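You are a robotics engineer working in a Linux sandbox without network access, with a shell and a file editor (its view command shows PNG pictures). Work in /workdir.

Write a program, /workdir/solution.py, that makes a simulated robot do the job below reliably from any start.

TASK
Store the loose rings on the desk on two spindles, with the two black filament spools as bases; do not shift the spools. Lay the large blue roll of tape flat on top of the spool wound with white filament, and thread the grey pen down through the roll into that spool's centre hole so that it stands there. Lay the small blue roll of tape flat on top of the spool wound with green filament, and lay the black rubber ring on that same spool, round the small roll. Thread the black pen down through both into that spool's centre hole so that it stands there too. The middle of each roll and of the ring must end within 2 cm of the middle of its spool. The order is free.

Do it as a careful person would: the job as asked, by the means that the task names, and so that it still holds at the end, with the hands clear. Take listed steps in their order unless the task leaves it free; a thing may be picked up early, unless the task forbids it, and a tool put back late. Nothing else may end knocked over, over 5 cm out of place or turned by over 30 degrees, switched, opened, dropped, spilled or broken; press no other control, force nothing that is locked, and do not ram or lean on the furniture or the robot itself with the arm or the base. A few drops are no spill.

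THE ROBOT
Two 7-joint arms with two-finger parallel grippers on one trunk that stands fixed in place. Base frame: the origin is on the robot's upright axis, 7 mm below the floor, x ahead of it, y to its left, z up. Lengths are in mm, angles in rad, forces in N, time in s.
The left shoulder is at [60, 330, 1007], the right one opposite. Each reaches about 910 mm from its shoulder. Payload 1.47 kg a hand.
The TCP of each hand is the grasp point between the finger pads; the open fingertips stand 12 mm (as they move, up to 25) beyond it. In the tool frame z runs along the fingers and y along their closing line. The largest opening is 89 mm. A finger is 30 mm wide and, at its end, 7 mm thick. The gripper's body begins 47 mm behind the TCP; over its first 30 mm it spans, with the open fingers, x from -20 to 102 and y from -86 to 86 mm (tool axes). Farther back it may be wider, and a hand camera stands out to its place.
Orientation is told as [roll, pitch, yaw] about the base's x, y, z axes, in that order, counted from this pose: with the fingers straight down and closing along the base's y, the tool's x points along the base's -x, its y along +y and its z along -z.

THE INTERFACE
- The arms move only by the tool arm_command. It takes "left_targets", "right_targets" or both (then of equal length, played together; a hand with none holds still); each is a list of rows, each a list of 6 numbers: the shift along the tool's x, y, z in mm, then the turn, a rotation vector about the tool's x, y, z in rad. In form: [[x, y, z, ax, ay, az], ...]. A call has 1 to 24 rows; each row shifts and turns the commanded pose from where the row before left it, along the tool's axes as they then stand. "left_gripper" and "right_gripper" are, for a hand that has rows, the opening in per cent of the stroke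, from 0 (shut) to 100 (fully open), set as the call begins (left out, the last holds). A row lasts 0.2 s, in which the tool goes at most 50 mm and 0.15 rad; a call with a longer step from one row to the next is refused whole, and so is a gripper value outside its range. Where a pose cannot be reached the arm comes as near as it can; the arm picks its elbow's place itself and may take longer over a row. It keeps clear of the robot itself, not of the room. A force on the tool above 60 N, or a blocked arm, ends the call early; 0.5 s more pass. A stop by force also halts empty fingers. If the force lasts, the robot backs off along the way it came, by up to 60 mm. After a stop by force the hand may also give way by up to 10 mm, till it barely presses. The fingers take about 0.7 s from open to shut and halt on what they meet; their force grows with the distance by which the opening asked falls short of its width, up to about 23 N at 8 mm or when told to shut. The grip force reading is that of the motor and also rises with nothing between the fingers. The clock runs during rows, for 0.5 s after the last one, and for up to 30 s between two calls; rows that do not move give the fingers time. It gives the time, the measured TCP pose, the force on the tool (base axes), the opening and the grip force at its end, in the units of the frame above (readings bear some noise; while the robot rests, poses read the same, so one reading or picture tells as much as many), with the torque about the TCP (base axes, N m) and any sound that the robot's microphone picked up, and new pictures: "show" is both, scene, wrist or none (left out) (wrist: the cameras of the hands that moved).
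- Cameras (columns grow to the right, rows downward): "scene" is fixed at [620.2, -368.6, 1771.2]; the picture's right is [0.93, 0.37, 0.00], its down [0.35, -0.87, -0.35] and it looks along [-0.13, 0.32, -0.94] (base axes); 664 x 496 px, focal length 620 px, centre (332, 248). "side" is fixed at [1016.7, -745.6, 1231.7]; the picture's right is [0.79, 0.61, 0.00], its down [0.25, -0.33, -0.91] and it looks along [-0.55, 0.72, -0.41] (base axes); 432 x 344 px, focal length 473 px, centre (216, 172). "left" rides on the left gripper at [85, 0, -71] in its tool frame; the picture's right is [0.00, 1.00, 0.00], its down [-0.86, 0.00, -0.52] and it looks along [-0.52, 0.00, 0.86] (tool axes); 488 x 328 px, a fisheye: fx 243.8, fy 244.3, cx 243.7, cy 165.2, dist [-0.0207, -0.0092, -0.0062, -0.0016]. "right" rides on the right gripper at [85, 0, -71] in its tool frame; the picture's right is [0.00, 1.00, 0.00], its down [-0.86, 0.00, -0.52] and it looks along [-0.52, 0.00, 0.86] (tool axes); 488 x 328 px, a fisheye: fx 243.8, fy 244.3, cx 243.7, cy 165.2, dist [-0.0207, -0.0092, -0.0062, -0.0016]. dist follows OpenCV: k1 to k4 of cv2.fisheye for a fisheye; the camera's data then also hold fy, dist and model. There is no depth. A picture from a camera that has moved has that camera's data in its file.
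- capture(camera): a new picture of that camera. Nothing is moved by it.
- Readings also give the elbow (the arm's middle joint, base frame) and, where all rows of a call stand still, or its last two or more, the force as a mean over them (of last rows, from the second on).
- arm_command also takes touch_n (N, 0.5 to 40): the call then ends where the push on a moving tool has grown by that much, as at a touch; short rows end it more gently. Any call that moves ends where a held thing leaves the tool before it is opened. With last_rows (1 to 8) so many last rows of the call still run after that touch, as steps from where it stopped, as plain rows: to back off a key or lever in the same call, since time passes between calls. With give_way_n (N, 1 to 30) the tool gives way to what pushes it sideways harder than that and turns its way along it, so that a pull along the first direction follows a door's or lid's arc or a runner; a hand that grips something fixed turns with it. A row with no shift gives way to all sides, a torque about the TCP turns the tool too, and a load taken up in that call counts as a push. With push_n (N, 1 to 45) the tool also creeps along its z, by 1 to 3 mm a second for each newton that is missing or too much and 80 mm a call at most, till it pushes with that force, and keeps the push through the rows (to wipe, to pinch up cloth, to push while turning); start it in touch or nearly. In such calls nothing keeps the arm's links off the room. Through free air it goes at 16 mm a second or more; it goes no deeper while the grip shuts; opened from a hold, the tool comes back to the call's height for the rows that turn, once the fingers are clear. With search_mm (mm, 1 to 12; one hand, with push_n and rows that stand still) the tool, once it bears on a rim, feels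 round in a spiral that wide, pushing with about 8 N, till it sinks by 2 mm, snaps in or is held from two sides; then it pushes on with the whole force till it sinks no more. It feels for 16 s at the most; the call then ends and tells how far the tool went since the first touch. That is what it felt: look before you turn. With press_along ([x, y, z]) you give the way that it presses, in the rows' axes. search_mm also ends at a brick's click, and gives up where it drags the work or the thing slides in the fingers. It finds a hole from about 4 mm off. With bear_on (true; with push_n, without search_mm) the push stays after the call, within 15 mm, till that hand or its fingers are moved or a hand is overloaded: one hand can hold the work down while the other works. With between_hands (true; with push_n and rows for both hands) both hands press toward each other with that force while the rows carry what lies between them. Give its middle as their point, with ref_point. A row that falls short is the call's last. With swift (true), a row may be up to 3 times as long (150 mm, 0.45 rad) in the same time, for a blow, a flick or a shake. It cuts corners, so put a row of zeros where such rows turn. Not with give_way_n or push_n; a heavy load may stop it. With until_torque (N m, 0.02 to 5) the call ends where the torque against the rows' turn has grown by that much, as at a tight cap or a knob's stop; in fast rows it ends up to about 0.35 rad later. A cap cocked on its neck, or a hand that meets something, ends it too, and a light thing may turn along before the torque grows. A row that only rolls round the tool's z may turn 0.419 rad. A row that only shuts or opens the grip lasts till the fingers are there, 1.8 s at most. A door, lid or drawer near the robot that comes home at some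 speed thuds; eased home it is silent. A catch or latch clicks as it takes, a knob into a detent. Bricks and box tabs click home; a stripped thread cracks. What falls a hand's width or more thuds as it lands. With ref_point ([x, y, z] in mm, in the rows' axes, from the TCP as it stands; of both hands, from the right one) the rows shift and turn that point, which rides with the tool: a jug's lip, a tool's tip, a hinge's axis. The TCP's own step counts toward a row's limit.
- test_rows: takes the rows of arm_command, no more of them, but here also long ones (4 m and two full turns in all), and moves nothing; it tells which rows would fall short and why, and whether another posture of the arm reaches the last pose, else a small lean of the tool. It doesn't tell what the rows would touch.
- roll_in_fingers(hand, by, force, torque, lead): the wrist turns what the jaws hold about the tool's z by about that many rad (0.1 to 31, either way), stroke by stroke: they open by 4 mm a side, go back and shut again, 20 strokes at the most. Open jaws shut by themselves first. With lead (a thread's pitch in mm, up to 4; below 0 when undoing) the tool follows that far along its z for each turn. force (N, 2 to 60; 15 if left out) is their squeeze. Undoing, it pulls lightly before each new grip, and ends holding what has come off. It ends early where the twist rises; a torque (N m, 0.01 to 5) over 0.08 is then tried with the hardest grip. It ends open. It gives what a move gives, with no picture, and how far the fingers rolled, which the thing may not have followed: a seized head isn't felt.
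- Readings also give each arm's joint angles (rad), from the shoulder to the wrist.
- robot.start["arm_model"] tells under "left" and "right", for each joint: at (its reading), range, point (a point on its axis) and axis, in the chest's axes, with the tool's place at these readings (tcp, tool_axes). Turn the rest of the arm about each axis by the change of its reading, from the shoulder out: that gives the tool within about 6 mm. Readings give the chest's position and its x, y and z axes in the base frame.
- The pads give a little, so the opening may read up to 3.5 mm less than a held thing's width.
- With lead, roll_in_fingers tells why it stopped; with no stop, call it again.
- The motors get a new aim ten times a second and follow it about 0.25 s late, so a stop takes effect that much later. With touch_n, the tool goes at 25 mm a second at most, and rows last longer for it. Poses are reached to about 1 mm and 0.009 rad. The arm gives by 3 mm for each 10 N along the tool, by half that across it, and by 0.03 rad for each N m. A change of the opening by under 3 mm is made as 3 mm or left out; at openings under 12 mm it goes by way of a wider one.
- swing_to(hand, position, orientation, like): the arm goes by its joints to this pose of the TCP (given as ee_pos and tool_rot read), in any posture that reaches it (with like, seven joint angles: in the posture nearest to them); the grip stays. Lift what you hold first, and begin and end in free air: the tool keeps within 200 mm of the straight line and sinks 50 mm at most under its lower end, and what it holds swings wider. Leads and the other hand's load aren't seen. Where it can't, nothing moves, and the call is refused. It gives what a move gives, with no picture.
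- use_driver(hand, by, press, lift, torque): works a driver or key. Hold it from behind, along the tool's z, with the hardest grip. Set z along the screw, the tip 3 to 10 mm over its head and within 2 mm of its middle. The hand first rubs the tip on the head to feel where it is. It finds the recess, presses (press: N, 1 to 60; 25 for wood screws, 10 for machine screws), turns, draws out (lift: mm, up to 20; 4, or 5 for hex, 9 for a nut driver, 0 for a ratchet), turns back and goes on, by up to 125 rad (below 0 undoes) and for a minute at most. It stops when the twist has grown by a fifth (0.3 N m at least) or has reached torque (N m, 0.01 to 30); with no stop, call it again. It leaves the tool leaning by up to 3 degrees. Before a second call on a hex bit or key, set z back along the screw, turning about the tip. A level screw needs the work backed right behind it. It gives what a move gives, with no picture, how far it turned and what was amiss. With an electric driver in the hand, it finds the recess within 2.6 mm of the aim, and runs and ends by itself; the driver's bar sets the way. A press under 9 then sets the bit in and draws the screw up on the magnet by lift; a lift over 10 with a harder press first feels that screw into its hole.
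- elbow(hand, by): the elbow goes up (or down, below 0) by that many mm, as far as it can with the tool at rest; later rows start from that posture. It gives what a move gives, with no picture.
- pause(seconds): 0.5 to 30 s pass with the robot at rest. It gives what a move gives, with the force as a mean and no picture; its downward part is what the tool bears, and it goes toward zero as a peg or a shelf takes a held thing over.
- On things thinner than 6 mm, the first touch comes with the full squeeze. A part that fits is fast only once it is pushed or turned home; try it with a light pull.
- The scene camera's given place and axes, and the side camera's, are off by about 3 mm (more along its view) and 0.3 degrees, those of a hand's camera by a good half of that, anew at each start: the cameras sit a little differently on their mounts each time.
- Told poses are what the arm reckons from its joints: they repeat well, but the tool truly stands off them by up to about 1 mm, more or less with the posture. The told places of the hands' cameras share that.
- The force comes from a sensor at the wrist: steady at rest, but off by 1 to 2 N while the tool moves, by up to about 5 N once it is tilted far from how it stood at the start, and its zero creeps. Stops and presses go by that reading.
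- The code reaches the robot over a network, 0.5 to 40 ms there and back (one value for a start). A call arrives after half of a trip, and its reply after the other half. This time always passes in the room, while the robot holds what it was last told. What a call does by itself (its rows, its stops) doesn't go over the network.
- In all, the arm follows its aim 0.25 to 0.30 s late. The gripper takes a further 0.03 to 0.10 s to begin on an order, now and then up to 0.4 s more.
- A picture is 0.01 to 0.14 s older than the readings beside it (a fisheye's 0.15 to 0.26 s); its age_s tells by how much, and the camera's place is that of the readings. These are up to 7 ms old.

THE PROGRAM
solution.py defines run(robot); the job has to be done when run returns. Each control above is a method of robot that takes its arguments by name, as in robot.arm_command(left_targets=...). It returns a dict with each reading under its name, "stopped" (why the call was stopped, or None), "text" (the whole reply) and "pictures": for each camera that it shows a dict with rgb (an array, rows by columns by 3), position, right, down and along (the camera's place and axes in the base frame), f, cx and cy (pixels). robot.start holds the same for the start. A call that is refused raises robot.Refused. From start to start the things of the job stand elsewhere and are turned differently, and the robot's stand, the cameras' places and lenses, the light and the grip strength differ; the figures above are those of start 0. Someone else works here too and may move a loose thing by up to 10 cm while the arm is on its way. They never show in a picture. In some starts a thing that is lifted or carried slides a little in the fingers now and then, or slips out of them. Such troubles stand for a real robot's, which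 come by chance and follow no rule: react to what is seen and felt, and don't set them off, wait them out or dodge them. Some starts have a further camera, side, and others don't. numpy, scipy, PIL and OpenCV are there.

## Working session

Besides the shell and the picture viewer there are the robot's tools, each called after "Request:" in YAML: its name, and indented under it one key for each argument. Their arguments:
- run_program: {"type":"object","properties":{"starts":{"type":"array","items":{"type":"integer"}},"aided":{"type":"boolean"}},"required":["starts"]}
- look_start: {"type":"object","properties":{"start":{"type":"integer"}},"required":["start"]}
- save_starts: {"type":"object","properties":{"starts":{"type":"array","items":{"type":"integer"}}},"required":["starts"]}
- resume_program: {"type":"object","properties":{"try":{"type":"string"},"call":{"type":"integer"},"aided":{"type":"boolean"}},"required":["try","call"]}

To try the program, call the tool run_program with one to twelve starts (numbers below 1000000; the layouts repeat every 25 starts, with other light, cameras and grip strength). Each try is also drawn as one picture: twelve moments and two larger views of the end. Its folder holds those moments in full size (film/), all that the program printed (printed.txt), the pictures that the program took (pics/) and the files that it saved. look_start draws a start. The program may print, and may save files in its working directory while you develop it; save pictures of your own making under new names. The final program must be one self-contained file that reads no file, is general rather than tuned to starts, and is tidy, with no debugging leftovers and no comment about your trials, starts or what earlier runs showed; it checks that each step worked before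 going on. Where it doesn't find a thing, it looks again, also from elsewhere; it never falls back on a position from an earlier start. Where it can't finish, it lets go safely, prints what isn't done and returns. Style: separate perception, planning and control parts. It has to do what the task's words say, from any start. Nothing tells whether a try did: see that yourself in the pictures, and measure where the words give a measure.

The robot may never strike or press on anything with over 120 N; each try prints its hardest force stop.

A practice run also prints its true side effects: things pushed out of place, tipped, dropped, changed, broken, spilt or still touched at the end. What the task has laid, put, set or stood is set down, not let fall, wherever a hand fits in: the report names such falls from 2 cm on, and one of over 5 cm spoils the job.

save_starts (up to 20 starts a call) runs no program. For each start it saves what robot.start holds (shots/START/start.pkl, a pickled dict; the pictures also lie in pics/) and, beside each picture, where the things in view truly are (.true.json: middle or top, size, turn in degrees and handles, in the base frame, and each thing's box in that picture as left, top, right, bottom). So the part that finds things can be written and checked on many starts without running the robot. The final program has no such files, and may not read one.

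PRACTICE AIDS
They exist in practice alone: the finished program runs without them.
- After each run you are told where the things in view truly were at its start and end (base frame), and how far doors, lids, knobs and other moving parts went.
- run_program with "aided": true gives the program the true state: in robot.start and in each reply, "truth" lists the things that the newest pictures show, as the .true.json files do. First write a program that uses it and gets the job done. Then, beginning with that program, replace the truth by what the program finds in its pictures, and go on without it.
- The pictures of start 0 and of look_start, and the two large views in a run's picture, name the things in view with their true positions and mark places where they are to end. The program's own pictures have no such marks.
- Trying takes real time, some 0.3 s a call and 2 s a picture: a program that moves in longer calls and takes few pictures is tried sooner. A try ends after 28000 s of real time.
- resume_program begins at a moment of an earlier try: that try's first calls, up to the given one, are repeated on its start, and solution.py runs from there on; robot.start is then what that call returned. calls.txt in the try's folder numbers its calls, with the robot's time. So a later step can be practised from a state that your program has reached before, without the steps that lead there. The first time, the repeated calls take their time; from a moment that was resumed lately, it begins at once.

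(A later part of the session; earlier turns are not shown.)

```bash
cd /workdir && cat src/2_planning.py
```

```text
# ======================================================================================
# Planning
# ======================================================================================

JOINT_MARGIN = 0.08
LEAST_ELBOW_BEND = 0.62
LEAST_WRIST_BEND = 0.3
BASE_BALLS, LINK_BALLS = 3, 11
ARMS_APART = 20.0
TRAVEL_MARGIN = 25.0
CARRY_MARGIN = 12.0
WORK_MARGIN = 2.5
APPROACH_HEIGHT = 35.0
LOOK_DISTANCE = 85.0
CAMERA_FREE_SIGHT = 0.35
PEN_LIFT = 10.0
PEN_SWAY = 0.2
# The ring is set down a little towards the hand, so that it rests firmly as the fingers open.
RING_OFFSET = 7.0


@dataclass(frozen=True)
class Grip:
    """A thing's width, the openings before, while and after it is held, and the fingertips' height over its foot."""
    width: float
    before: tuple
    during: float
    after: float
    floor_gap: float


PEN_GRIP = Grip(9.2, (28.0, 20.0), 8.0, 26.0, 0.7)
GRIPS = {RING: Grip(20.0, (42.0, 29.0), 10.0, 30.0, 1.5), LARGE_ROLL: Grip(18.0, (42.0, 30.0), 10.0, 32.0, 5.0),
         SMALL_ROLL: Grip(62.0, (84.0, 72.0), 54.0, 72.0, 6.0), GREY_PEN: PEN_GRIP, BLACK_PEN: PEN_GRIP}


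class Kinematics:
    """The geometry of one arm; every method takes a stack of postures or poses."""

    def __init__(self, model, chest):
        self.at = np.array(model["at"])
        self.points = np.array(model["point"]) + chest
        self.axes = unit(np.array(model["axis"]))
        tool_axes = Rotation.from_matrix(np.array(model["tool_axes"]).T).as_matrix()
        self.tool = make_pose(tool_axes, np.array(model["tcp"]) + chest)
        self.low, self.high = (np.array(model["range"]) + [JOINT_MARGIN, -JOINT_MARGIN]).T
        self.low[3], self.low[5] = LEAST_ELBOW_BEND, LEAST_WRIST_BEND
        self.shoulder = self.points[0]
        drawn_in = make_pose(turn(UP, np.pi) @ FINGERS_DOWN, self.shoulder + [265.0, 0.0, 70.0])
        self.fold = self.solve(drawn_in[None])[0][0, 1:6]

    def folded(self, heading, roll):
        """The posture with the hand drawn in, high and pointing down, at these angles of the outer joints."""
        return np.r_[heading, self.fold, roll]

    def forward(self, joints):
        """The tool's poses, and a point on each joint's axis and that axis."""
        rotation, offset = np.tile(np.eye(3), (len(joints), 1, 1)), np.zeros((len(joints), 3))
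        points, axes = [], []
        for point, axis, angle in zip(self.points, self.axes, (joints - self.at).T):
            points.append(rotation @ point + offset)
            axes.append(rotation @ axis)
            rotation = rotation @ turn(axis, angle)
            offset = points[-1] - rotation @ point
        return make_pose(rotation, offset) @ self.tool, np.stack(points, 1), np.stack(axes, 1)

    def pose(self, posture):
        return self.forward(posture[None])[0][0]

    def _step(self, joints, goals, damping, locked=()):
        """The least joint motion towards the goals, and how far off these are (m and rad)."""
        poses, points, axes = self.forward(joints)
        spin = goals[:, :3, :3] @ np.swapaxes(poses[:, :3, :3], 1, 2)
        error = np.c_[(goals[:, :3, 3] - poses[:, :3, 3]) / 1000, Rotation.from_matrix(spin).as_rotvec()]
        effect = np.concatenate([np.cross(axes, poses[:, None, :3, 3] - points) / 1000, axes], 2)
        effect[:, list(locked)] = 0.0
        normal = np.swapaxes(effect, 1, 2) @ effect + damping * np.eye(6)
        return (effect @ np.linalg.solve(normal, error[..., None]))[..., 0], np.linalg.norm(error, axis=1)

    def slack(self, joints):
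        """How far postures are from the nearest joint limit."""
        return np.minimum(joints - self.low, self.high - joints).min(-1)

    def solve(self, goals, swivel=0.0):
        """Elbow-up postures for the poses, and which of them are usable."""
        reach = goals[:, :3, 3] - 250.0 * goals[:, :3, 2] - self.shoulder
        joints = np.tile([0.0, 0.3, swivel, 1.7, 0.0, 1.15, 0.0], (len(goals), 1))
        joints[:, 0] = np.arctan2(reach[:, 1], reach[:, 0]) * np.sign(self.axes[0, 2])
        poses, _, axes = self.forward(joints)
        have, want = poses[:, :3, 1], goals[:, :3, 1]
        joints[:, 6] = np.arctan2((np.cross(have, want) * axes[:, 6]).sum(1), (have * want).sum(1))
        for damping in np.geomspace(1e-2, 1e-6, 18):
            step, error = self._step(joints, goals, damping, locked=[2])
            joints += step / np.maximum(1.0, np.abs(step).max(1, keepdims=True) / 0.4)
        joints = (joints + np.pi) % (2 * np.pi) - np.pi
        return joints, (error < 5e-4) & (self.slack(joints) > 0)

    def follow(self, posture, waypoints, pivot=TCP):
        """The postures that the arm takes on straight lines through the poses; None if it cannot."""
        track, start = [posture], self.pose(posture)
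        least_slack = min(0.0, self.slack(posture)) - 0.02
        for waypoint in waypoints:
            for goal in straight_line(start, waypoint, 14.0, 0.07, pivot):
                joints = track[-1][None]
                for _ in range(2):
                    step, error = self._step(joints, goal[None], 1e-6)
                    joints = joints + step
                jump = np.abs(joints[0] - track[-1]).max()
                if error[0] > 0.02 or jump > 0.3 or self.slack(joints[0]) < least_slack:
                    return None
                track.append(joints[0])
            start = waypoint
        return np.array(track)

    def balls(self, joints):
        """The tool's poses, and centres and radii of balls that enclose the links, from the base on."""
        poses, points, _ = self.forward(joints)
        shoulder, elbow, wrist = points[:, 1], points[:, 3], points[:, 5]
        centres = np.concatenate([np.linspace(shoulder - UP * 200.0, shoulder - UP * 100.0, 2, axis=1),
                                  np.linspace(shoulder, elbow, 4, axis=1),
                                  np.linspace(elbow, wrist, 6, axis=1)[:, 1:]], 1)
        return poses, centres, np.full(centres.shape[1], 85.0)


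def pinch_pose(point, closing, down, lean, depth, width):
    """The pose whose pads meet at a point, the fingertips reaching depth below it.

    The hand leans about its closing line; a lean above zero raises the camera's side.
    """
    ahead, slant = np.cross(closing, down), max(abs(lean), 1e-6)
    rotation = np.c_[ahead, closing, down] @ turn((0.0, 1.0, 0.0), lean)
    behind = depth * np.tan(slant)
    before = min(depth / np.tan(slant), FINGER_WIDTH / np.cos(slant) - behind)
    side = 1.0 if lean >= 0 else -1.0
    corner = point + down * depth - side * ahead * (before - behind) / 2
    return make_pose(rotation, corner - rotation @ [-side * FINGER_WIDTH / 2, 0.0, fingertip_reach(width)])


def way_out(pose, rise=APPROACH_HEIGHT):
    """The poses just over a work pose and farther back, from where the hand camera sees the work."""
    above = shifted(pose, UP * rise)
    return above, shifted(above, -LOOK_DISTANCE * pose[..., :3, 2])


@dataclass(frozen=True, eq=False)
class Grasp:
    """A way to take a thing; hand and posture (at the look pose) are filled in by the planner."""
    thing: Thing
    pose: np.ndarray
    opening: float
    cost: float
    hand: str = None
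    posture: np.ndarray = None

    @property
    def held(self):
        """The thing in the tool frame."""
        return self.thing.moved(np.linalg.inv(self.pose))


def ring_grasps(thing):
    """Grasps by the wall, or right across a thing that fits between the fingers."""
    shape, grip = thing.shape, GRIPS[thing.name]
    radius = 0.0 if 2 * shape.outer < FULL_OPENING else (shape.inner + shape.outer) / 2
    depth = shape.length / 2 - grip.floor_gap
    leans = np.radians([0, 10, -10, 20, -20, 28, 35, 42])
    for spoke, side, lean in product(spokes(thing.axis, 24), (1, -1) if radius else (1,), leans):
        pose = pinch_pose(thing.centre + radius * spoke, side * spoke, -thing.axis, lean, depth, grip.width)
        for rank, opening in enumerate(grip.before):
            yield Grasp(thing, pose, opening, 3.0 * abs(lean) + 4.0 * lean ** 2 + 1.5 * rank)


def pen_grasps(pen, leans, offsets, depths):
    """Grasps at offsets from the middle towards either end, with the hand leaning over that end.

    A pen that stands on its end is taken by its head, from any side. Each list begins with what is best.
    """
    if pen.is_upright_pen and not pen.is_leaning_pen:
        sides = product([pen.axis * np.sign(pen.axis[2])], spokes(pen.axis, 8))
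    else:
        sides = product((pen.axis, -pen.axis), [-unit(UP - pen.axis * pen.axis[2])])
    for axis, down in sides:
        for choice in product(*map(enumerate, (np.radians(leans), offsets, depths, PEN_GRIP.before))):
            ranks, (lean, offset, depth, opening) = zip(*choice)
            pose = pinch_pose(pen.centre + offset * axis, np.cross(axis, down), down, lean, depth, PEN_GRIP.width)
            yield Grasp(replace(pen, axis=axis), pose, opening, np.dot(ranks, (0.4, 0.4, 1.5, 1.5)))


def grasps_for(thing, goal, is_perched):
    """The ways to take a thing to its goal. A pen that is to stand is taken near its head, at a slant."""
    if thing.name not in PENS:
        return list(ring_grasps(thing))
    depths = [10.0] * is_perched + [PEN_SHAPE.outer - PEN_GRIP.floor_gap]
    if goal.is_upright_pen:
        return list(pen_grasps(thing, (45, 38, 52, 30, 22), (42.0, 30.0, 52.0), depths))
    return list(pen_grasps(thing, (0, 15, -15, 30, 45), (0.0, 20.0, -20.0, 40.0, -40.0), depths))


def set_down_pose(held, goal, rotation):
    """The tool pose, turned as little as possible from a rotation, that brings a held thing to its goal."""
    rotation = least_turn(rotation @ held.axis, goal.axis) @ rotation
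    offset = rotation @ held.centre
    return make_pose(rotation, goal.centre - offset - RING_OFFSET * unit(offset * LEVEL) * (held.name == RING))


def set_down_poses(held, goal):
    """The tool poses that bring a held thing to its goal, turned every way about the vertical that serves."""
    if goal.tilt < 1.0:
        pose, headings = set_down_pose(held, goal, FINGERS_DOWN), np.radians(np.arange(0, 360, 10))
    else:
        pose = set_down_pose(held, replace(goal, axis=np.array([1.0, 0.0, 0.0])), FINGERS_DOWN)
        headings = np.arctan2(goal.axis[1], goal.axis[0]) + np.array([0.0, np.pi])
    return make_pose(turn(UP, headings), goal.centre) @ shifted(pose, -goal.centre)


def descents(held, goal, rotation):
    """Ways to lower a thing, the best first: the pose to come down over, and the one to end at.

    The grip squashes the ring towards the hand, so it passes the small roll farther out.
    """
    final = set_down_pose(held, goal, rotation)
    ahead = unit(final[:3, :3] @ held.foot * LEVEL)
    if held.name == RING:
        return [(shifted(final, (RING_OFFSET + offset) * ahead), final) for offset in (2.0, 7.0, -3.0)]
    offsets = (0.0, -9.0, 9.0) if goal.is_upright_pen else (0.0, 0.0)
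    return [(shifted(final, offset * ahead),) * 2 for offset in offsets]


def likeness(poses, pose):
    """From 0 to 1, how near poses are to another one."""
    difference = (poses - pose)[:, :3] / [1.0, 1.0, 1.0, 60.0]
    return np.exp(-(difference ** 2).sum((1, 2)))


def crowding(clearance):
    """The cost of passing close to something."""
    return 4.0 * np.clip(1 - clearance / 22.0, 0.0, None) ** 2


class Planner:
    """Chooses grasps, set-down poses and ways that are in reach and clear of everything known."""

    def __init__(self, world, arms, scene_eye):
        self.world, self.arms, self.scene_eye = world, arms, scene_eye
        self.parking_headings = {hand: self._parking_heading(hand) for hand in HANDS}
        self.failed = []

    def gaps(self, centres, radii, ignore=(), may_touch_desk=False):
        """For each set of balls, its distance from each obstacle."""
        heights = self.world.desk.distance(centres)
        distances = [np.where(may_touch_desk & (heights > -0.5), np.inf, heights)]
        sway = PEN_SWAY * np.clip(heights, 0.0, PEN_SHAPE.length)
        distances += [thing.distance(centres) - sway * thing.is_upright_pen for thing in self.world.others(*ignore)]
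        distances += self.world.desk.fitting_distances(centres)
        return np.stack([(distance - radii).min(-1) for distance in distances], -1)

    def hand_clearance(self, poses, opening, ignore):
        """The hand's clearance at work, where the fingers are meant to come down to the desk."""
        centres, radii, is_finger = hand_balls(opening)
        return self.gaps(apply(poses, centres), radii, ignore, is_finger).min(-1)

    def _body(self, hand, track, opening):
        poses, centres, radii = self.arms[hand].kinematics.balls(track)
        hand_centres, hand_radii, _ = hand_balls(round(opening))
        return np.concatenate([centres, apply(poses, hand_centres)], 1), np.r_[radii, hand_radii]

    def track_gaps(self, hand, track, opening, other_posture, ignore=()):
        """For each posture, the arm's distance from each obstacle and the other arm, and the hand's from its base."""
        centres, radii = self._body(hand, track, opening)
        other_centres, other_radii = self._body(other_hand(hand), other_posture[None], FULL_OPENING)
        robot = [[(cdist(own, other_centres[0]) - other_radii - radii[:, None]).min() - ARMS_APART,
                  (cdist(own[LINK_BALLS:], own[:BASE_BALLS]) - radii[:BASE_BALLS] - radii[LINK_BALLS:, None]).min()]
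                 for own in centres]
        return np.c_[self.gaps(centres[:, BASE_BALLS:], radii[BASE_BALLS:], ignore), robot]

    @staticmethod
    def keeps_clear(gaps, margin):
        """Whether a way keeps the margin, or at least the distance that its two ends have."""
        return bool((gaps >= np.minimum(margin, np.minimum(gaps[0], gaps[-1]) - 1.5)).all())

    def route(self, hand, goal, opening):
        """Postures through which the empty arm can swing to a posture."""
        start, other_posture = self.arms[hand].posture, self.arms[other_hand(hand)].posture
        folded = self.arms[hand].kinematics.folded

        def drawn_in(posture, share):
            return posture + share * (folded(posture[0], posture[6]) - posture)

        detours = [[], [drawn_in((start + goal) / 2, 0.4)], [drawn_in(start, 0.5)], [drawn_in(goal, 0.5)]]
        detours += [[drawn_in(start, share), drawn_in(goal, share)] for share in (0.5, 1.0)]
        ahead = [folded(0.0, posture[6]) for posture in (start, goal)]
        detours += [ahead, [drawn_in(start, 1.0), *ahead, drawn_in(goal, 1.0)]]
        for margin, detour in product((TRAVEL_MARGIN, CARRY_MARGIN), detours):
            stops = [start, *detour, goal]
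            legs = [np.linspace(a, b, 3 + int(np.abs((b - a) * [4, 4, 3, 3, 2, 2, 1]).max() / 0.15))
                    for a, b in zip(stops, stops[1:])]
            if self.keeps_clear(self.track_gaps(hand, np.concatenate(legs), opening, other_posture), margin):
                return stops[1:]
        raise Setback(f"the {hand} arm has no clear way")

    def parking(self, hand):
        return self.arms[hand].kinematics.folded(self.parking_headings[hand], self.arms[hand].posture[6])

    def _parking_heading(self, hand):
        """The heading to which the folded arm can turn to be off the work area and out of the scene camera's sight."""
        headings, rolls = np.linspace(0.3, -1.7, 21), np.linspace(-2.4, 2.4, 4)
        postures = np.array([self.arms[hand].kinematics.folded(*pair) for pair in product(headings, rolls)])
        centres, radii = self._body(hand, postures, FULL_OPENING)
        centres, radii = centres[:, BASE_BALLS:].reshape(len(headings), -1, 3), np.tile(radii[BASE_BALLS:], len(rolls))
        area = self.world.desk.to_base(list(product(np.linspace(0, WORK_AREA_LENGTH, 6),
                                                    np.linspace(0, DESK_DEPTH, 6), [0.0])))
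        sight = np.concatenate([*np.linspace(area, self.scene_eye, 12), area + UP * 350.0])
        aside = np.array([(cdist(body, sight).min(1) - radii).min() for body in centres])
        room = np.minimum.accumulate(self.gaps(centres, radii).min(1))
        merit = np.minimum(aside, 130.0) + 3 * np.minimum(room, 50.0) - 20 * np.abs(headings)
        return headings[np.argmax(merit - 1000.0 * (room < TRAVEL_MARGIN))]

    def viewpoints(self, point, hands, slant, distance):
        """Pairs of hand and posture whose camera looks at a point at a slant.

        The nearest comes first; each further one is as far as can be from those before it.
        """
        sight = np.array([-np.sin(CAMERA_FREE_SIGHT), 0.0, np.cos(CAMERA_FREE_SIGHT)])
        leaning = FINGERS_DOWN @ turn((0.0, 1.0, 0.0), CAMERA_FREE_SIGHT - slant)
        rotations = turn(UP, np.radians(np.arange(0, 360, 15))) @ leaning
        poses = make_pose(rotations, point - rotations @ (CAMERA_PLACE + distance * sight))
        options = []
        for hand in hands:
            postures, usable = self.arms[hand].kinematics.solve(poses)
            room = self.track_gaps(hand, postures, FULL_OPENING, self.parking(other_hand(hand))).min(1)
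            usable &= room > TRAVEL_MARGIN
            options += [(hand, postures[i], rotations[i] @ sight) for i in np.flatnonzero(usable)]
        options.sort(key=lambda option: np.abs(option[1] - self.arms[option[0]].posture).sum())
        chosen = options[:1]
        for _ in options[1:8]:
            chosen.append(min(options, key=lambda option: max(option[2] @ earlier[2] for earlier in chosen)))
        return [option[:2] for option in chosen]

    def next_move(self, name):
        """A grasp and the goal for what it takes: the named thing's own, or a place aside for it or for a neighbour."""
        thing, goal = self.world.things[name], self.world.goal(name)
        if grasp := self.grasp(thing, goal):
            return grasp, goal
        in_the_way = [other for other in self.world.others(name, TOY, *SPOOLS)
                      if thing.gap(other) < 25.0 and not other.is_upright_pen]
        for other in (thing, *in_the_way):
            if move := self.relay(other, self.world.goal(other.name)):
                return move
        raise Setback(f"there is no way to take the {name}")

    def _grasps_in_reach(self, thing, goal):
        """The grasps that a hand can get to, the easiest first."""
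        grasps = grasps_for(thing, goal, not self.world.desk.bears(thing))
        poses = np.array([grasp.pose for grasp in grasps])
        options = []
        for hand, swivel in product(HANDS, (0.0, 0.5, -0.5) if thing.name in PENS else (0.0,)):
            arm = self.arms[hand]
            at_work, work_usable = arm.kinematics.solve(poses, swivel)
            at_look, look_usable = arm.kinematics.solve(way_out(poses)[1], swivel)
            strain = 4.0 * np.clip(0.35 - arm.kinematics.slack(at_work), 0.0, None) + abs(swivel)
            strain += 0.08 * np.abs(at_look - arm.posture).sum(1)
            strain += sum(3.0 * likeness(poses, failed.pose) for failed in self.failed if failed.hand == hand)
            options += [replace(grasps[i], hand=hand, posture=at_look[i], cost=grasps[i].cost + strain[i])
                        for i in np.flatnonzero(work_usable & look_usable)]
        return sorted(options, key=lambda grasp: grasp.cost)

    def grasp(self, thing, goal):
        """The best grasp from which the same hand can bring the thing to the goal, or None."""
        best = None
        for option in self._grasps_in_reach(thing, goal):
            bound = best.cost if best else np.inf
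            if option.cost >= bound:
                break
            clearance = self._approach_clearance(option)
            cost = option.cost + crowding(clearance)
            if cost >= bound or clearance < WORK_MARGIN:
                continue
            cost += min((extra for extra, _ in self._set_downs(option.hand, option.held, goal, option.posture)),
                        default=np.inf)
            if cost < bound and self._works_out(option, goal):
                best = replace(option, cost=cost)
        return best

    def adjusted(self, grasp, goal):
        """The grasp, moved to where its thing is now seen; None if that is far or does not work out."""
        before, now = grasp.thing, self.world.things[grasp.thing.name]
        if np.linalg.norm(now.centre - before.centre) > 20.0 or abs(now.axis @ before.axis) < 0.98:
            return None
        rotation = least_turn(before.axis, now.axis)
        motion = make_pose(rotation, now.centre - rotation @ before.centre)
        grasp = replace(grasp, thing=before.moved(motion), pose=motion @ grasp.pose,
                        posture=self.arms[grasp.hand].posture)
        return grasp if self._approach_clearance(grasp) > 0.5 and self._works_out(grasp, goal) else None

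    def relay(self, thing, goal):
        """A grasp and a free place on the desk from which the thing can then be taken to its goal, or None."""
        desk = self.world.desk
        spots = desk.to_base(list(product(np.arange(60.0, WORK_AREA_LENGTH - 50.0, 40.0),
                                          np.arange(130.0, DESK_DEPTH - 50.0, 40.0), [0.0])))
        axes = spokes(UP, 8)[:4] if thing.name in PENS else [UP]
        places = [replace(thing, axis=axis).laid_on(spot) for spot, axis in product(spots, axes)]
        room = np.array([min(self.gaps(centres, radii, [thing.name], True).min(), desk.inset(centres).min() + 20.0)
                         for centres, radii in map(Thing.balls, places)])
        detour = np.array([np.linalg.norm(place.centre - thing.centre) for place in places])
        if not any(self._approach_clearance(grasp) >= WORK_MARGIN for grasp in self._grasps_in_reach(thing, places[0])):
            return None
        for index in np.argsort(0.2 * detour - np.minimum(room, 50.0))[:60]:
            grasp = room[index] > 20.0 and self.grasp(places[index], goal) and self.grasp(thing, places[index])
            if grasp:
                return grasp, places[index]
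        return None

    def _approach_clearance(self, grasp):
        """The hand's clearance on its way down; it is spared the margin to what a perched thing lies on."""
        above, look = way_out(grasp.pose)
        poses = np.concatenate([straight_line(look, above, 30.0, 1.0), straight_line(above, grasp.pose, 12.0, 1.0)])
        spared = 0.0 if self.world.desk.bears(grasp.thing) else WORK_MARGIN
        return self.hand_clearance(poses, grasp.opening, [grasp.thing.name]).min() + spared

    def _works_out(self, grasp, goal):
        track = self.arms[grasp.hand].kinematics.follow(grasp.posture, [way_out(grasp.pose)[0], grasp.pose])
        return (track is not None and self._links_clear(grasp.hand, track)
                and self.carry(grasp.hand, track[-1], grasp.held, goal) is not None)

    def _links_clear(self, hand, track):
        """Whether the links are clear of the room, and the whole arm of the robot."""
        _, centres, radii = self.arms[hand].kinematics.balls(track)
        if self.gaps(centres[:, BASE_BALLS:], radii[BASE_BALLS:]).min() <= 0.0:
            return False
        return self.track_gaps(hand, track, FULL_OPENING, self.parking(other_hand(hand)))[:, -2:].min() > CARRY_MARGIN

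    def _set_downs(self, hand, held, goal, posture):
        """Pairs of cost and tool pose for setting a held thing down, the best first."""
        kinematics = self.arms[hand].kinematics
        poses = set_down_poses(held, goal)
        postures, usable = kinematics.solve(poses)
        if not usable.any():
            return []
        poses, postures = poses[usable], postures[usable]
        clearance = self.hand_clearance(poses, GRIPS[held.name].after, (held.name, BASE_OF[held.name]))
        costs = (crowding(clearance) - crowding(clearance.max()) + 0.15 * np.abs(postures - posture).sum(1)
                 + 4.0 * np.clip(0.35 - kinematics.slack(postures), 0.0, None))
        return [(costs[i], poses[i]) for i in np.argsort(costs) if clearance[i] > WORK_MARGIN]

    def hover_height(self, goal):
        """How far over its goal a thing is clear of what is stacked there."""
        tops = [thing.top[2] for thing in self.world.others(goal.name, *PENS)
                if level_distance(thing.centre, goal.centre) < SPOOL_SHAPE.outer]
        return max([goal.foot[2], *tops]) - goal.foot[2] + CARRY_MARGIN + 8.0

    def carry(self, hand, posture, held, goal):
        """Poses that take a held thing's foot on straight lines to just over its goal; or None."""
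        kinematics, other_posture = self.arms[hand].kinematics, self.parking(other_hand(hand))
        start, (centres, radii) = kinematics.pose(posture), held.balls()
        for _, final in self._set_downs(hand, held, goal, posture)[:6]:
            for way in self._ways(start, shifted(final, UP * self.hover_height(goal)), held, goal):
                track = kinematics.follow(posture, way, held.foot)
                if track is None:
                    break
                gaps = np.c_[self.track_gaps(hand, track, GRIPS[held.name].width, other_posture, [held.name]),
                             self.gaps(apply(kinematics.forward(track)[0], centres), radii, [held.name])]
                if self.keeps_clear(gaps, CARRY_MARGIN):
                    ending = kinematics.follow(track[-1], [final, *way_out(final)])
                    if ending is not None and self._links_clear(hand, ending):
                        return way
                    break
        return None

    def _ways(self, start, hover, held, goal):
        """Ways to carry a thing, the lowest first. A pen is set upright with its foot close over the desk."""
        rise = max(held.moved(hover).foot[2] - held.moved(start).foot[2], 0.0)
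        if goal.is_upright_pen:
            lifted = shifted(start, UP * PEN_LIFT)
            foot = held.moved(lifted).foot
            in_hole = level_distance(foot, goal.foot) < SPOOL_SHAPE.outer and foot[2] < goal.foot[2] + SPOOL_SHAPE.length
            for spot in [goal.foot + UP * PEN_LIFT] if in_hole else [self._roomy_spot(foot, held.name), foot]:
                upright = shifted(hover, spot - held.moved(hover).foot)
                yield [lifted, upright, shifted(upright, UP * (rise - PEN_LIFT)), hover]
        for share in (0.3, 0.6, 1.0):
            yield [shifted(start, UP * share * rise), hover]
        for extra in (30.0, 110.0):
            yield [shifted(start, UP * (rise + extra)), shifted(hover, UP * extra), hover]

    def _roomy_spot(self, near, name):
        """A point level with and close to another that is well away from all things and the desk's edges."""
        spots = near + np.concatenate([radius * spokes(UP, 16) for radius in range(0, 141, 20)])
        room = np.minimum(self.gaps(spots[:, None], np.zeros(1), [name], True).min(-1), self.world.desk.inset(spots))
        return spots[np.argmax(np.minimum(room, 80.0) - 0.3 * level_distance(spots, near))]


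def other_hand(hand):
    return HANDS[1 - HANDS.index(hand)]
```

```bash
cd /workdir && cat src/3_control.py src/4_job.py
```

```text
# ======================================================================================
# Control
# ======================================================================================

ROWS_PER_CALL = 24
STILL_ROW = [0.0] * 6


class Arm:
    """Moves one arm and keeps its latest readings and its commanded pose."""

    def __init__(self, robot, hand):
        self.robot, self.hand, self.camera = robot, hand, HandCamera()
        self.kinematics = Kinematics(robot.start["arm_model"][hand], np.array(robot.start["chest position"]))
        self._read(robot.start)
        self.aim = self.pose
        self.held = None
        self.trail = []

    def _read(self, reply):
        rotation = Rotation.from_euler("xyz", reply[f"{self.hand}_tool_rot"]).as_matrix() @ FINGERS_DOWN
        self.pose = make_pose(rotation, reply[f"{self.hand}_ee_pos"])
        self.posture = np.array(reply[f"{self.hand}_joint angles"])
        self.opening = reply[f"{self.hand}_width"]
        self.is_gripping = reply[f"{self.hand}_finger_force"] > 1.5
        return reply["stopped"]

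    def _command(self, rows, **options):
        try:
            return self._read(self.robot.arm_command(**{f"{self.hand}_targets": rows}, **options))
        except self.robot.Refused as refusal:
            raise Setback(f"the {self.hand} arm refused a move: {refusal}") from refusal

    def _play(self, poses, **options):
        """Sends the tool through poses, a row each. Tells why it stopped early, if it did."""
        for first in range(0, len(poses), ROWS_PER_CALL):
            part = [self.aim, *poses[first:first + ROWS_PER_CALL]]
            stopped = self._command([np.concatenate(pose_step(a, b)).tolist() for a, b in zip(part, part[1:])],
                                    **options)
            self.aim = part[-1]
            if stopped:
                passed = np.concatenate([part[:1], *(straight_line(a, b, 0.2, 0.002) for a, b in zip(part, part[1:]))])
                nearest = passed[np.linalg.norm(passed[:, :3, 3] - self.pose[:3, 3], axis=1).argmin()]
                self.aim = self.pose if "measured one" in stopped else nearest
                return stopped
            shift, spin = pose_step(self.pose, self.aim)
            if np.linalg.norm(shift) > 6.0 or np.linalg.norm(spin) > 0.05:
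                self.aim = self.pose
                return "it fell short"
        return None

    def _check_hold(self, stopped):
        if self.held and (not self.is_gripping or "left the tool" in (stopped or "")):
            raise Slip(f"the {self.held.name} slipped")

    def glide(self, *waypoints, stride=28.0, twist=0.13):
        """Moves through free air: the TCP, or the foot of what is held, goes on straight lines."""
        pivot = self.held.foot if self.held else TCP
        stops = [self.aim, *waypoints]
        stopped = self._play(np.concatenate([straight_line(a, b, stride, twist, pivot, eased=True)
                                             for a, b in zip(stops, waypoints)]))
        self._check_hold(stopped)
        if stopped:
            raise Setback(f"the {self.hand} arm did not get through: {stopped}")

    def carry(self, way):
        """Glides through poses and remembers them as the way back."""
        for pose in way:
            self.glide(pose)
            self.trail.append(pose)

    def feel(self, goal, stride, force):
        """Moves towards a pose until it meets something. Tells whether it did."""
        stopped = self._play(straight_line(self.aim, goal, stride, 0.03), touch_n=force)
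        self._check_hold(stopped)
        return stopped is not None

    def rest(self, seconds):
        self._check_hold(self._read(self.robot.pause(seconds=seconds)))

    def picture(self):
        """The hand camera's view once the arm has come to rest."""
        self.rest(0.5)
        return self.camera.view(self.robot.capture(camera=self.hand)["pictures"][self.hand], self.pose, self.opening)

    def swing(self, posture, splits=2):
        """Moves by the joints; a swing that is refused as too wide is made in halves."""
        pose = self.kinematics.pose(posture)
        orientation = Rotation.from_matrix(pose[:3, :3] @ FINGERS_DOWN).as_euler("xyz")
        try:
            stopped = self._read(self.robot.swing_to(hand=self.hand, position=pose[:3, 3].tolist(),
                                                     orientation=orientation.tolist(), like=posture.tolist()))
        except self.robot.Refused as refusal:
            if not splits:
                raise Setback(f"the {self.hand} arm cannot swing there: {refusal}") from refusal
            self.swing((self.posture + posture) / 2, splits - 1)
            self.swing(posture, splits - 1)
            return
        self.aim = self.pose if stopped else pose
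        if stopped:
            raise Setback(f"the {self.hand} arm did not get through: {stopped}")

    def set_opening(self, opening):
        """Opens or shuts the fingers and waits until they rest."""
        for _ in range(3):
            before = self.opening
            self._command([STILL_ROW] * 2, **{f"{self.hand}_gripper": min(100.0, 100 * opening / FULL_OPENING)})
            if abs(self.opening - opening) < 1.5 or abs(self.opening - before) < 0.5:
                return



# ======================================================================================
# The job
# ======================================================================================

ROUNDS = 30
TRIES_PER_THING = 9
APPROACHES_PER_TRY = 6
SLANTS = (0.2, 0.4, 0.6, 0.75, 0.9, 1.05)


class Job:
    """Stores one thing after the other; after any setback it lets go and looks at everything anew."""

    def __init__(self, robot):
        self.robot = robot
        self.arms = {hand: Arm(robot, hand) for hand in HANDS}
        scene = View(robot.start["pictures"]["scene"])
        self.world = World(find_desk(scene, USUAL_DESK_HEIGHT))
        self.tracker, self.planner = Tracker(self.world), Planner(self.world, self.arms, scene.eye)
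        self.parked, self.lost_at = set(), {}
        self.tries = dict.fromkeys(BASE_OF, 0)
        self.round = 0

    def run(self):
        for self.round in range(ROUNDS):
            try:
                self.let_go()
                self.survey()
                if not self.next_thing():
                    break
                while name := self.next_thing():
                    self.tries[name] += 1
                    self.store(name)
            except Setback as setback:
                print(f"Setback: {setback}.")
        with suppress(Setback):
            self.let_go()
            self.park(*HANDS)
        for name in self.undone():
            trouble = f"is not on the {BASE_OF[name]}" if name in self.world.things else "was not found"
            print(f"Not done: the {name} {trouble}.")

    def undone(self):
        return [name for name in BASE_OF if not self.world.is_stored(name)]

    def next_thing(self):
        """The next thing to store, else a pen to straighten, else None."""
        due = [name for name in self.undone() if name in self.world.things and self.tries[name] < TRIES_PER_THING]
        due += [thing.name for thing in self.world.others()
                if thing.is_leaning_pen and self.tries[thing.name] < TRIES_PER_THING / 2]
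        return due[0] if due else None

    # ---------------------------------------------------------------- getting about

    def travel(self, hand, posture):
        arm = self.arms[hand]
        if np.abs(posture - arm.posture).max() > 0.01:
            for stop in self.planner.route(hand, posture, arm.opening):
                arm.swing(stop)

    def park(self, *hands):
        for hand in hands:
            if hand not in self.parked:
                self.travel(hand, self.planner.parking(hand))
                self.parked.add(hand)

    def reach_out(self, hand, posture):
        """Brings one arm into a posture, with the other one out of the way."""
        self.park(other_hand(hand))
        self.parked.discard(hand)
        self.travel(hand, posture)
        return self.arms[hand]

    # ---------------------------------------------------------------- looking

    def look(self, arm):
        return Sight(arm.picture(), self.world.desk)

    def look_at(self, point, slant, distance, variant=0):
        """A hand camera's sight of a point, at about this slant; other variants look from other sides."""
        hands_out = [hand for hand in HANDS if hand not in self.parked]
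        for angle, hands in product(sorted(SLANTS, key=lambda angle: abs(angle - slant)), (hands_out, HANDS)):
            options = self.planner.viewpoints(point, hands, angle, distance)
            if options:
                return self.look(self.reach_out(*options[variant % len(options)]))
        raise Setback("no hand camera can be brought there")

    def survey(self):
        """Finds out where everything is."""
        self.park(*HANDS)
        view = View(self.robot.capture(camera="scene")["pictures"]["scene"])
        if self.tracker.knows_spools:
            self.survey_again(Sight(view, self.world.desk))
        else:
            self.world.desk, self.world.things = find_desk(view, USUAL_DESK_HEIGHT), {}
            self.survey_afresh(Sight(view, self.world.desk))

    def survey_afresh(self, scene):
        if toy := scene.toy():
            self.world.note(toy)
        unseen = [name for name in (*SPOOLS, *BASE_OF) if not self.tracker.locate(scene, name)]
        if not all(self.look_for(name) for name in unseen if name in SPOOLS):
            raise Setback("the spools were not both found")
        self.tracker.identify_spools([self.look_at(self.world.things[name].top, 0.8, 260.0, self.round)
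                                      for name in SPOOLS])
        for name in BASE_OF:
            if name in unseen:
                self.look_for(name)

    def survey_again(self, scene):
        """What has been handled may lie anyhow, so the scene picture does not suffice for it."""
        seen = [name for spool in SPOOLS for name in self.inspect(spool)]
        in_scene = {name: self.tracker.locate(scene, name) for name in (*SPOOLS, *BASE_OF) if name not in seen}
        for name, found in in_scene.items():
            if self.tries.get(name) or not found:
                found |= self.look_for(name)
            if not found and name in SPOOLS:
                raise Setback(f"the {name} was not found")
            if not found:
                self.world.forget(name)

    def inspect(self, spool):
        """Looks closely at a spool and what should be on it. Returns the names of those that are there."""
        stack = [thing.name for thing in self.world.stack(spool)]
        spindles = [name for name in stack if name in PENS and self.world.is_stored(name)]
        seen, sights = set(), []
        while len(sights) < 3 and (spindles or len(seen) < len(stack)):
            sight = self.look_at(self.world.things[spool].top, 0.6, 310.0, len(sights))
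            sights.append(sight)
            if self.tracker.confirm_stack(sight, spool).quality > FAIR:
                seen.add(spool)
            seen.update([name for name in stack[1:] if name not in seen and self.tracker.confirm(sight, name)])
        seen.update(name for name in spindles if self.tracker.measure_lean(sights, name))
        for name in set(stack[1:]) - seen:
            self.lose(self.world.things[name])
        return seen

    def lose(self, thing):
        self.lost_at[thing.name] = thing.foot
        self.world.forget(thing.name)

    def look_for(self, name):
        """Looks from three sides at the likely places of a thing, then all over. Tells whether it was found."""
        desk = self.world.desk
        places = [thing.centre for thing in self.world.others() if thing.name == name]
        places += [self.lost_at[name]] if name in self.lost_at else []
        for place in (*places, *desk.quarters()):
            with suppress(Setback):
                sights = [self.look_at(desk.below(place) + UP * 30.0, slant, 310.0, self.round % 3 + side)
                          for side, slant in enumerate((0.4, 0.6, 0.4))]
                if self.tracker.pinpoint(sights, name, place):
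                    return True
        return False

    # ---------------------------------------------------------------- handling

    def store(self, name):
        """Takes a thing to its spool, or makes a move that prepares for it."""
        for approach in range(APPROACHES_PER_TRY):
            grasp, goal = self.planner.next_move(name)
            try:
                if self.pick_up(grasp, goal):
                    self.carry(self.arms[grasp.hand], goal)
                    self.put_down(self.arms[grasp.hand], goal)
                    return
            except Setback as setback:
                if not isinstance(setback, Slip) or self.tries[name] > 2:
                    self.planner.failed.append(grasp)
                raise
            if approach > 2:
                self.planner.failed.append(grasp)
        raise Setback(f"the {name} could not be gripped")

    def pick_up(self, grasp, goal):
        """Comes down on a thing, looking at it at every stop, and grips it. Tells whether it is held."""
        name = grasp.thing.name
        arm = self.reach_out(grasp.hand, grasp.posture)
        arm.set_opening(grasp.opening)
        sight = self.look(arm)
        if not self.tracker.locate(sight, name):
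            raise Setback(f"the {name} is no longer where it was")
        self.tracker.confirm_neighbours(sight, name)
        grasp = self.planner.adjusted(grasp, goal)
        if not grasp:
            return False
        above, look = way_out(grasp.pose)
        arm.glide(above)
        if self.lies_ready(arm, grasp) and self.descend(arm, grasp) and self.lies_ready(arm, grasp):
            arm.set_opening(GRIPS[name].during)
            if arm.is_gripping and abs(arm.opening - GRIPS[name].width) < 6.0:
                arm.held, arm.trail = grasp.held, [arm.aim]
                self.world.forget(name)
                return True
            arm.set_opening(grasp.opening)
        arm.glide(above, look)
        return False

    def lies_ready(self, arm, grasp):
        name = grasp.thing.name
        return (self.tracker.confirm(self.look(arm), name, 3.0)
                and level_distance(self.world.things[name].centre, grasp.thing.centre) < 7.0)

    def descend(self, arm, grasp):
        """Lowers the open fingers to a grasp, feeling for the desk where they come close to it."""
        desk = self.world.desk
        tip = lowest_fingertip(grasp.pose, grasp.opening)
        probing = tip[2] < desk.height + 4.0 and desk.inset(tip) > 8.0
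        touched = (arm.feel(shifted(grasp.pose, UP * 5.0), 5.0, 4.0)
                   or arm.feel(shifted(grasp.pose, -UP * 9.0 * probing), 1.0, 2.0))
        rise = arm.pose[2, 3] - grasp.pose[2, 3] + (tip[2] - desk.height if probing else 1.5) if touched else 0.0
        if rise > 6.0:
            return False
        if probing:
            self.world.set_desk_height(desk.height + rise)
        if touched or probing:
            arm.glide(shifted(grasp.pose, UP * rise))
        return True

    def carry(self, arm, goal):
        """Takes what an arm holds to just over its goal, once it is seen to sit well in the fingers."""
        way = self.plan_carry(arm, goal)
        first_legs = 2 if goal.is_upright_pen else 1
        arm.carry(way[:first_legs])
        arm.carry(self.plan_carry(arm, goal) if self.seat_has_changed(arm) else way[first_legs:])

    def plan_carry(self, arm, goal):
        way = self.planner.carry(arm.hand, arm.posture, arm.held, goal)
        if not way:
            raise Setback(f"there is no way to carry the {goal.name}")
        return way

    def seat_has_changed(self, arm):
        """Notes how a held thing sits. Sliding and swinging look alike in a pen, so it feels for the desk too."""
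        sight, pose, aim = self.look(arm), arm.pose, arm.aim
        if self.tracker.seat(sight, arm.held, pose) is arm.held:
            return False
        height = arm.held.moved(pose).foot[2] - self.world.desk.height
        if arm.held.moved(pose).is_upright_pen and height < 25.0:
            if arm.feel(shifted(aim, -UP * (height + 4.0)), 1.0, 1.5):
                slide = arm.held.moved(arm.pose).foot[2] - self.world.desk.height
                arm.held = replace(arm.held, centre=arm.held.centre - slide * arm.held.axis)
            arm.glide(aim)
        arm.held = self.tracker.seat(sight, arm.held, pose)
        return True

    def put_down(self, arm, goal):
        """Sets a held thing down at its goal and checks that it stays there."""
        name = goal.name
        if spool := self.world.base_under(goal):
            sight = self.look(arm)
            stack = self.tracker.confirm_stack(sight, spool, [arm.held.moved(arm.pose)])
            if stack.in_view > 0.5 and stack.quality < FAINT:
                raise Setback(f"the {spool} is no longer where it was")
            if name not in PENS:
                arm.held = self.tracker.seat(sight, arm.held, arm.pose)
            goal = self.world.goal(name)
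        if not any(self.lower(arm, entry, final, goal) for entry, final in descents(arm.held, goal, arm.aim[:3, :3])):
            raise Setback(f"the {name} did not go down to its place")
        self.world.note(replace(goal, centre=arm.held.moved(arm.pose).centre * LEVEL + goal.centre * UP))
        self.release(arm)
        if not self.tracker.confirm(self.look(arm), name):
            raise Setback(f"the {name} is not seen where it was set down")

    def lower(self, arm, entry, final, goal):
        """Lowers a held thing until it bears. Tells whether that was at its goal; if not, it is raised again."""
        hover = shifted(entry, UP * self.planner.hover_height(goal))
        arm.glide(hover)
        if not arm.feel(shifted(entry, UP * 5.0), 3.0, 3.0):
            if entry is not final:
                arm.glide(shifted(final, UP * 4.0), stride=3.0)
            arm.feel(shifted(final, -UP * 8.0), 1.0, 2.5)
        if arm.pose[2, 3] - final[2, 3] < (22.0 if goal.is_upright_pen else 9.0):
            return True
        arm.glide(hover)
        return False

    def release(self, arm):
        """Opens the fingers, at first only a little so that the thing can settle, and draws the hand back."""
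        grip, arm.held = GRIPS[arm.held.name], None
        arm.set_opening(grip.width + 4.3)
        arm.rest(1.5)
        arm.set_opening(grip.after)
        way = way_out(arm.aim)
        while way and arm.kinematics.follow(arm.posture, way) is None:
            way = way[:-1]
        if way:
            arm.glide(*way)

    def let_go(self):
        """Frees the hands. What is still held goes back; what fell over its goal is looked for there first."""
        for arm in self.arms.values():
            if arm.held and arm.is_gripping:
                with suppress(Setback):
                    arm.glide(*arm.trail[:0:-1], shifted(arm.trail[0], UP * 25.0))
                    arm.feel(arm.trail[0], 1.0, 5.0)
            if arm.held:
                thing, goal = arm.held.moved(arm.pose), self.world.goal(arm.held.name)
                if level_distance(thing.foot, goal.foot) < 10.0:
                    self.world.note(goal)
                else:
                    self.lose(thing)
                self.release(arm)


def run(robot):
    Job(robot).run()
```

```bash
cd /workdir && cat dev/lean.py dev/rec.py dev/common.py dev/data.py dev/ed.py; ls runs/030_start100 runs/030_start100/pics | head -80; cat runs/030_start100/printed.txt | tail -60
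```

```text
# ---- development: pens set down askew, to practise the straightening ----
_release=Job.release
def _askew(self,arm):
    n=arm.held.name
    if n in PENS and self.tries[n]==1 and self.world.is_stored(n) and arm.is_gripping:
        rng=np.random.default_rng(int(arm.pose[0,3]*100)); d=spokes(UP,72)[rng.integers(72)]
        f=arm.held.moved(arm.aim).foot; Rm=turn(d,.12); arm.glide(make_pose(Rm,f-Rm@f+UP)@arm.aim)
        h=arm.held; arm.held=None; arm.set_opening(89); arm.rest(1); arm.glide(*way_out(arm.aim)); return
    _release(self,arm)
Job.release=_askew


# ---- development recorder ----
class _Rec:
    def __init__(s,robot):
        s._r=robot; s.start=robot.start; s.Refused=robot.Refused; s.log=[('start','',{},robot.start)]
    def __getattr__(s,n):
        f=getattr(s._r,n)
        def g(**k):
            import sys
            fr=sys._getframe(1); st=[]
            while fr and len(st)<9: st.append(fr.f_code.co_name); fr=fr.f_back
            r=f(**k); s.log.append((n,'<'.join(x for x in st if x not in('w','g')),k,r))
            return r
        return g
_run=run
def run(robot):
    import pickle,time
    r=_Rec(robot); ev=[]; out=open('trace.txt','w')
    def brief(x):
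        if isinstance(x,Thing): return f'{x.name}{x.centre.round(1).tolist()}'+(f'ax{x.axis.round(2).tolist()}' if x.tilt>.005 else '')
        if isinstance(x,Sighting): return f'<{brief(x.thing)} v{x.in_view:.2f} e{x.edges:.2f} c{x.colour:.2f}>'
        if isinstance(x,Grasp): return f'G({x.hand} cost{x.cost:.1f} lean{np.degrees(np.arcsin(x.pose[2,0])):.0f} o{x.opening:.0f} {x.pose[:3,3].round().tolist()})'
        if isinstance(x,(list,tuple)): return '['+' '.join(filter(None,map(brief,x)))+']'
        if isinstance(x,(str,bool,np.bool_,type(None))): return str(x)
        if isinstance(x,float): return f'{x:.2f}'
        return ''
    depth=[0]
    def wrap(cls,n):
        f=getattr(cls,n)
        def w(self,*a,**k):
            t=time.process_time(); depth[0]+=1
            try: v=f(self,*a,**k)
            except Setback as e: v='SETBACK '+str(e); raise
            except Exception as e: v='ERROR'; raise
            finally:
                depth[0]-=1
                print(len(r.log)-1,' '*depth[0]+n,brief(a[:2]),'->',brief(v),'%.1fs'%(time.process_time()-t),file=out,flush=True)
                if isinstance(v,Sighting): ev.append((len(r.log)-1,n,v.thing.name,v.thing.centre,v.thing.axis,v.in_view,v.edges,v.colour))
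            return v
        setattr(cls,n,w)
    for cls,ns in ((Sight,'greenness spindle_length'),(Tracker,[n for n in vars(Tracker) if n[0]!='_']+['_accept','_spindle_sightings']),(Planner,'next_move adjusted relay'),(World,'set_desk_height'),(Job,'survey look_for store pick_up descend put_down lower let_go')):
        for n in (ns.split() if isinstance(ns,str) else ns): wrap(cls,n)
    try: _run(r)
    finally: pickle.dump(r.log,open('log.pkl','wb')); pickle.dump(ev,open('ev.pkl','wb'))
import sys,time; sys.path.insert(0,'/workdir/dev')
from data import *
exec(open('/workdir/src/0_model.py').read()+open('/workdir/src/1_perception.py').read())
D=pickle.load(open('/workdir/dev/desk.pkl','rb'))
def tdesk(s):
    O,u,v,z=D[s%25]; return Desk(np.r_[O,z],np.array([[*u,0],[*v,0],[0,0,1.]]))
def tool(r):
    h=r['cam']; return make_pose(Rotation.from_euler('xyz',r['rd'][h+'_tool_rot']).as_matrix()@FINGERS_DOWN,r['rd'][h+'_ee_pos'])
CAMS={}
def mkview(r):
    return CAMS.setdefault((r['dir'],r['cam']),HandCamera()).view(r['pic'],tool(r),r['rd'][r['cam']+'_width']) if r['cam'] in HANDS else View(r['pic'])
def tthings(r):
    out={}
    for n,t in r['truth'].items():
        a=np.radians(t['yaw']); ax=UP
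        if n in PENS and np.diff(t['foot_top_z'])[0]<100: ax=np.array([np.cos(a),np.sin(a),0])
        out[n]=Thing(n,np.array(t['centre'],float),ax)
    return out
def draw(r,view,things,hid=(),k=1):
    im=gamma(r['pic']['rgb']).copy(); im[view.usable<.5]=im[view.usable<.5]//2+np.uint8([60,0,0]); im=cv2.resize(im,None,fx=k,fy=k,interpolation=cv2.INTER_CUBIC)
    for t in things:
        p=outline(t,view.eye)[0]
        for u in view.project(p[view.shows(p,[*things,*hid])]): cv2.circle(im,tuple(((u+.5)*k-.5).round().astype(int).tolist()),k//2,(0,255,0),-1)
    return im
def crop(r,v,things,hid=(),half=80,k=2):
    im=np.pad(draw(r,v,things,hid,k),((400,400),(400,400),(0,0))); x,y=np.clip(v.project(things[0].centre),0,r['pic']['rgb'].shape[1::-1]).astype(int)*k+400
    return im[y-half*k:y+half*k,x-half*k:x+half*k]
import pickle,glob,json,numpy as np,cv2,os
KIND={'rubber ring':'ball stand','small roll':'insulating tape','large roll':'masking tape','grey pen':'pen','black pen':'pen','white spool':'filament spool','green spool':'filament spool','red toy':'rubber stress toy'}
def name_truth(T,prev):
    out=dict(prev)
    for n,k in KIND.items():
        c=[t for t in T if t['name']==k]
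        if k in('pen','filament spool'):
            if len(c)==2: out[n]=c[n in('black pen','green spool')]
            elif len(c)==1 and n in prev:
                twins=[m for m in KIND if KIND[m]==k and m in prev]
                if min(twins,key=lambda m:np.linalg.norm(np.subtract(prev[m]['centre'],c[0]['centre'])))==n: out[n]=c[0]
        elif c: out[n]=c[0]
    return out
def load(dirs):
    R=[]
    for d in dirs:
        L=pickle.load(open(d+'/log.pkl','rb')); tr={}; s=int(d.split('start')[-1])
        for i,(n,tag,k,r) in enumerate(L):
            tr=name_truth(r.get('truth',[]),tr)
            if 't' in r: rd={a:b for a,b in r.items() if a not in('pictures','truth','text')}
            if n=='capture': R.append(dict(s=s,i=i,tag=tag,cam=k['camera'],pic=r['pictures'][k['camera']],truth=tr,rd=rd,dir=d))
    return R
def gamma(im,g=.6): return (255*(np.clip(im,0,255)/255.)**g).astype(np.uint8)
def montage(ims,n,f='/tmp/a.png'):
    ims=list(ims)
    while len(ims)%n: ims.append(ims[0]*0)
    m=np.vstack([np.hstack(ims[i:i+n]) for i in range(0,len(ims),n)]); cv2.imwrite(f,m[:,:,::-1] if m.ndim==3 else m)
if __name__=='__main__':
    R=load(sorted(glob.glob('/workdir/runs/00[56]_*'))); pickle.dump(R,open('/workdir/dev/set1.pkl','wb')); print(len(R))
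M,P,L,C,J=['/workdir/src/'+x for x in('0_model.py','1_perception.py','2_planning.py','3_control.py','4_job.py')]
def sub(path, old, new):
    s=open(path).read(); assert s.count(old)==1,(path,old,s.count(old)); open(path,'w').write(s.replace(old,new))
def between(path, a, b, new):
    s=open(path).read(); i=s.index(a); j=s.index(b,i+1) if b else len(s); open(path,'w').write(s[:i]+new+s[j:])
runs/030_start100:
calls.txt
ev.pkl
film
film.png
log.pkl
pics
printed.txt
solution.py
trace.txt

runs/030_start100/pics:
000_left.json
000_left.png
000_right.json
000_right.png
000_scene.json
000_scene.png
000_side.json
000_side.png
004_scene.json
004_scene.png
008_right.json
008_right.png
011_right.json
011_right.png
016_right.json
016_right.png
019_right.json
019_right.png
024_right.json
024_right.png
030_right.json
030_right.png
034_right.json
034_right.png
045_right.json
045_right.png
050_right.json
050_right.png
053_right.json
053_right.png
059_right.json
059_right.png
065_right.json
065_right.png
069_right.json
069_right.png
082_right.json
082_right.png
088_left.json
088_left.png
092_left.json
092_left.png
096_left.json
096_left.png
102_left.json
102_left.png
106_left.json
106_left.png
117_left.json
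117_left.png
122_left.json
122_left.png
125_left.json
125_left.png
131_left.json
131_left.png
138_left.json
138_left.png
143_left.json
143_left.png
155_left.json
155_left.png
159_left.json
159_left.png
162_left.json
162_left.png
168_left.json
168_left.png
Setback: the black pen is no longer where it was.
Setback: the black pen is no longer where it was.
Setback: the black pen is no longer where it was.
Setback: the black pen is no longer where it was.
```

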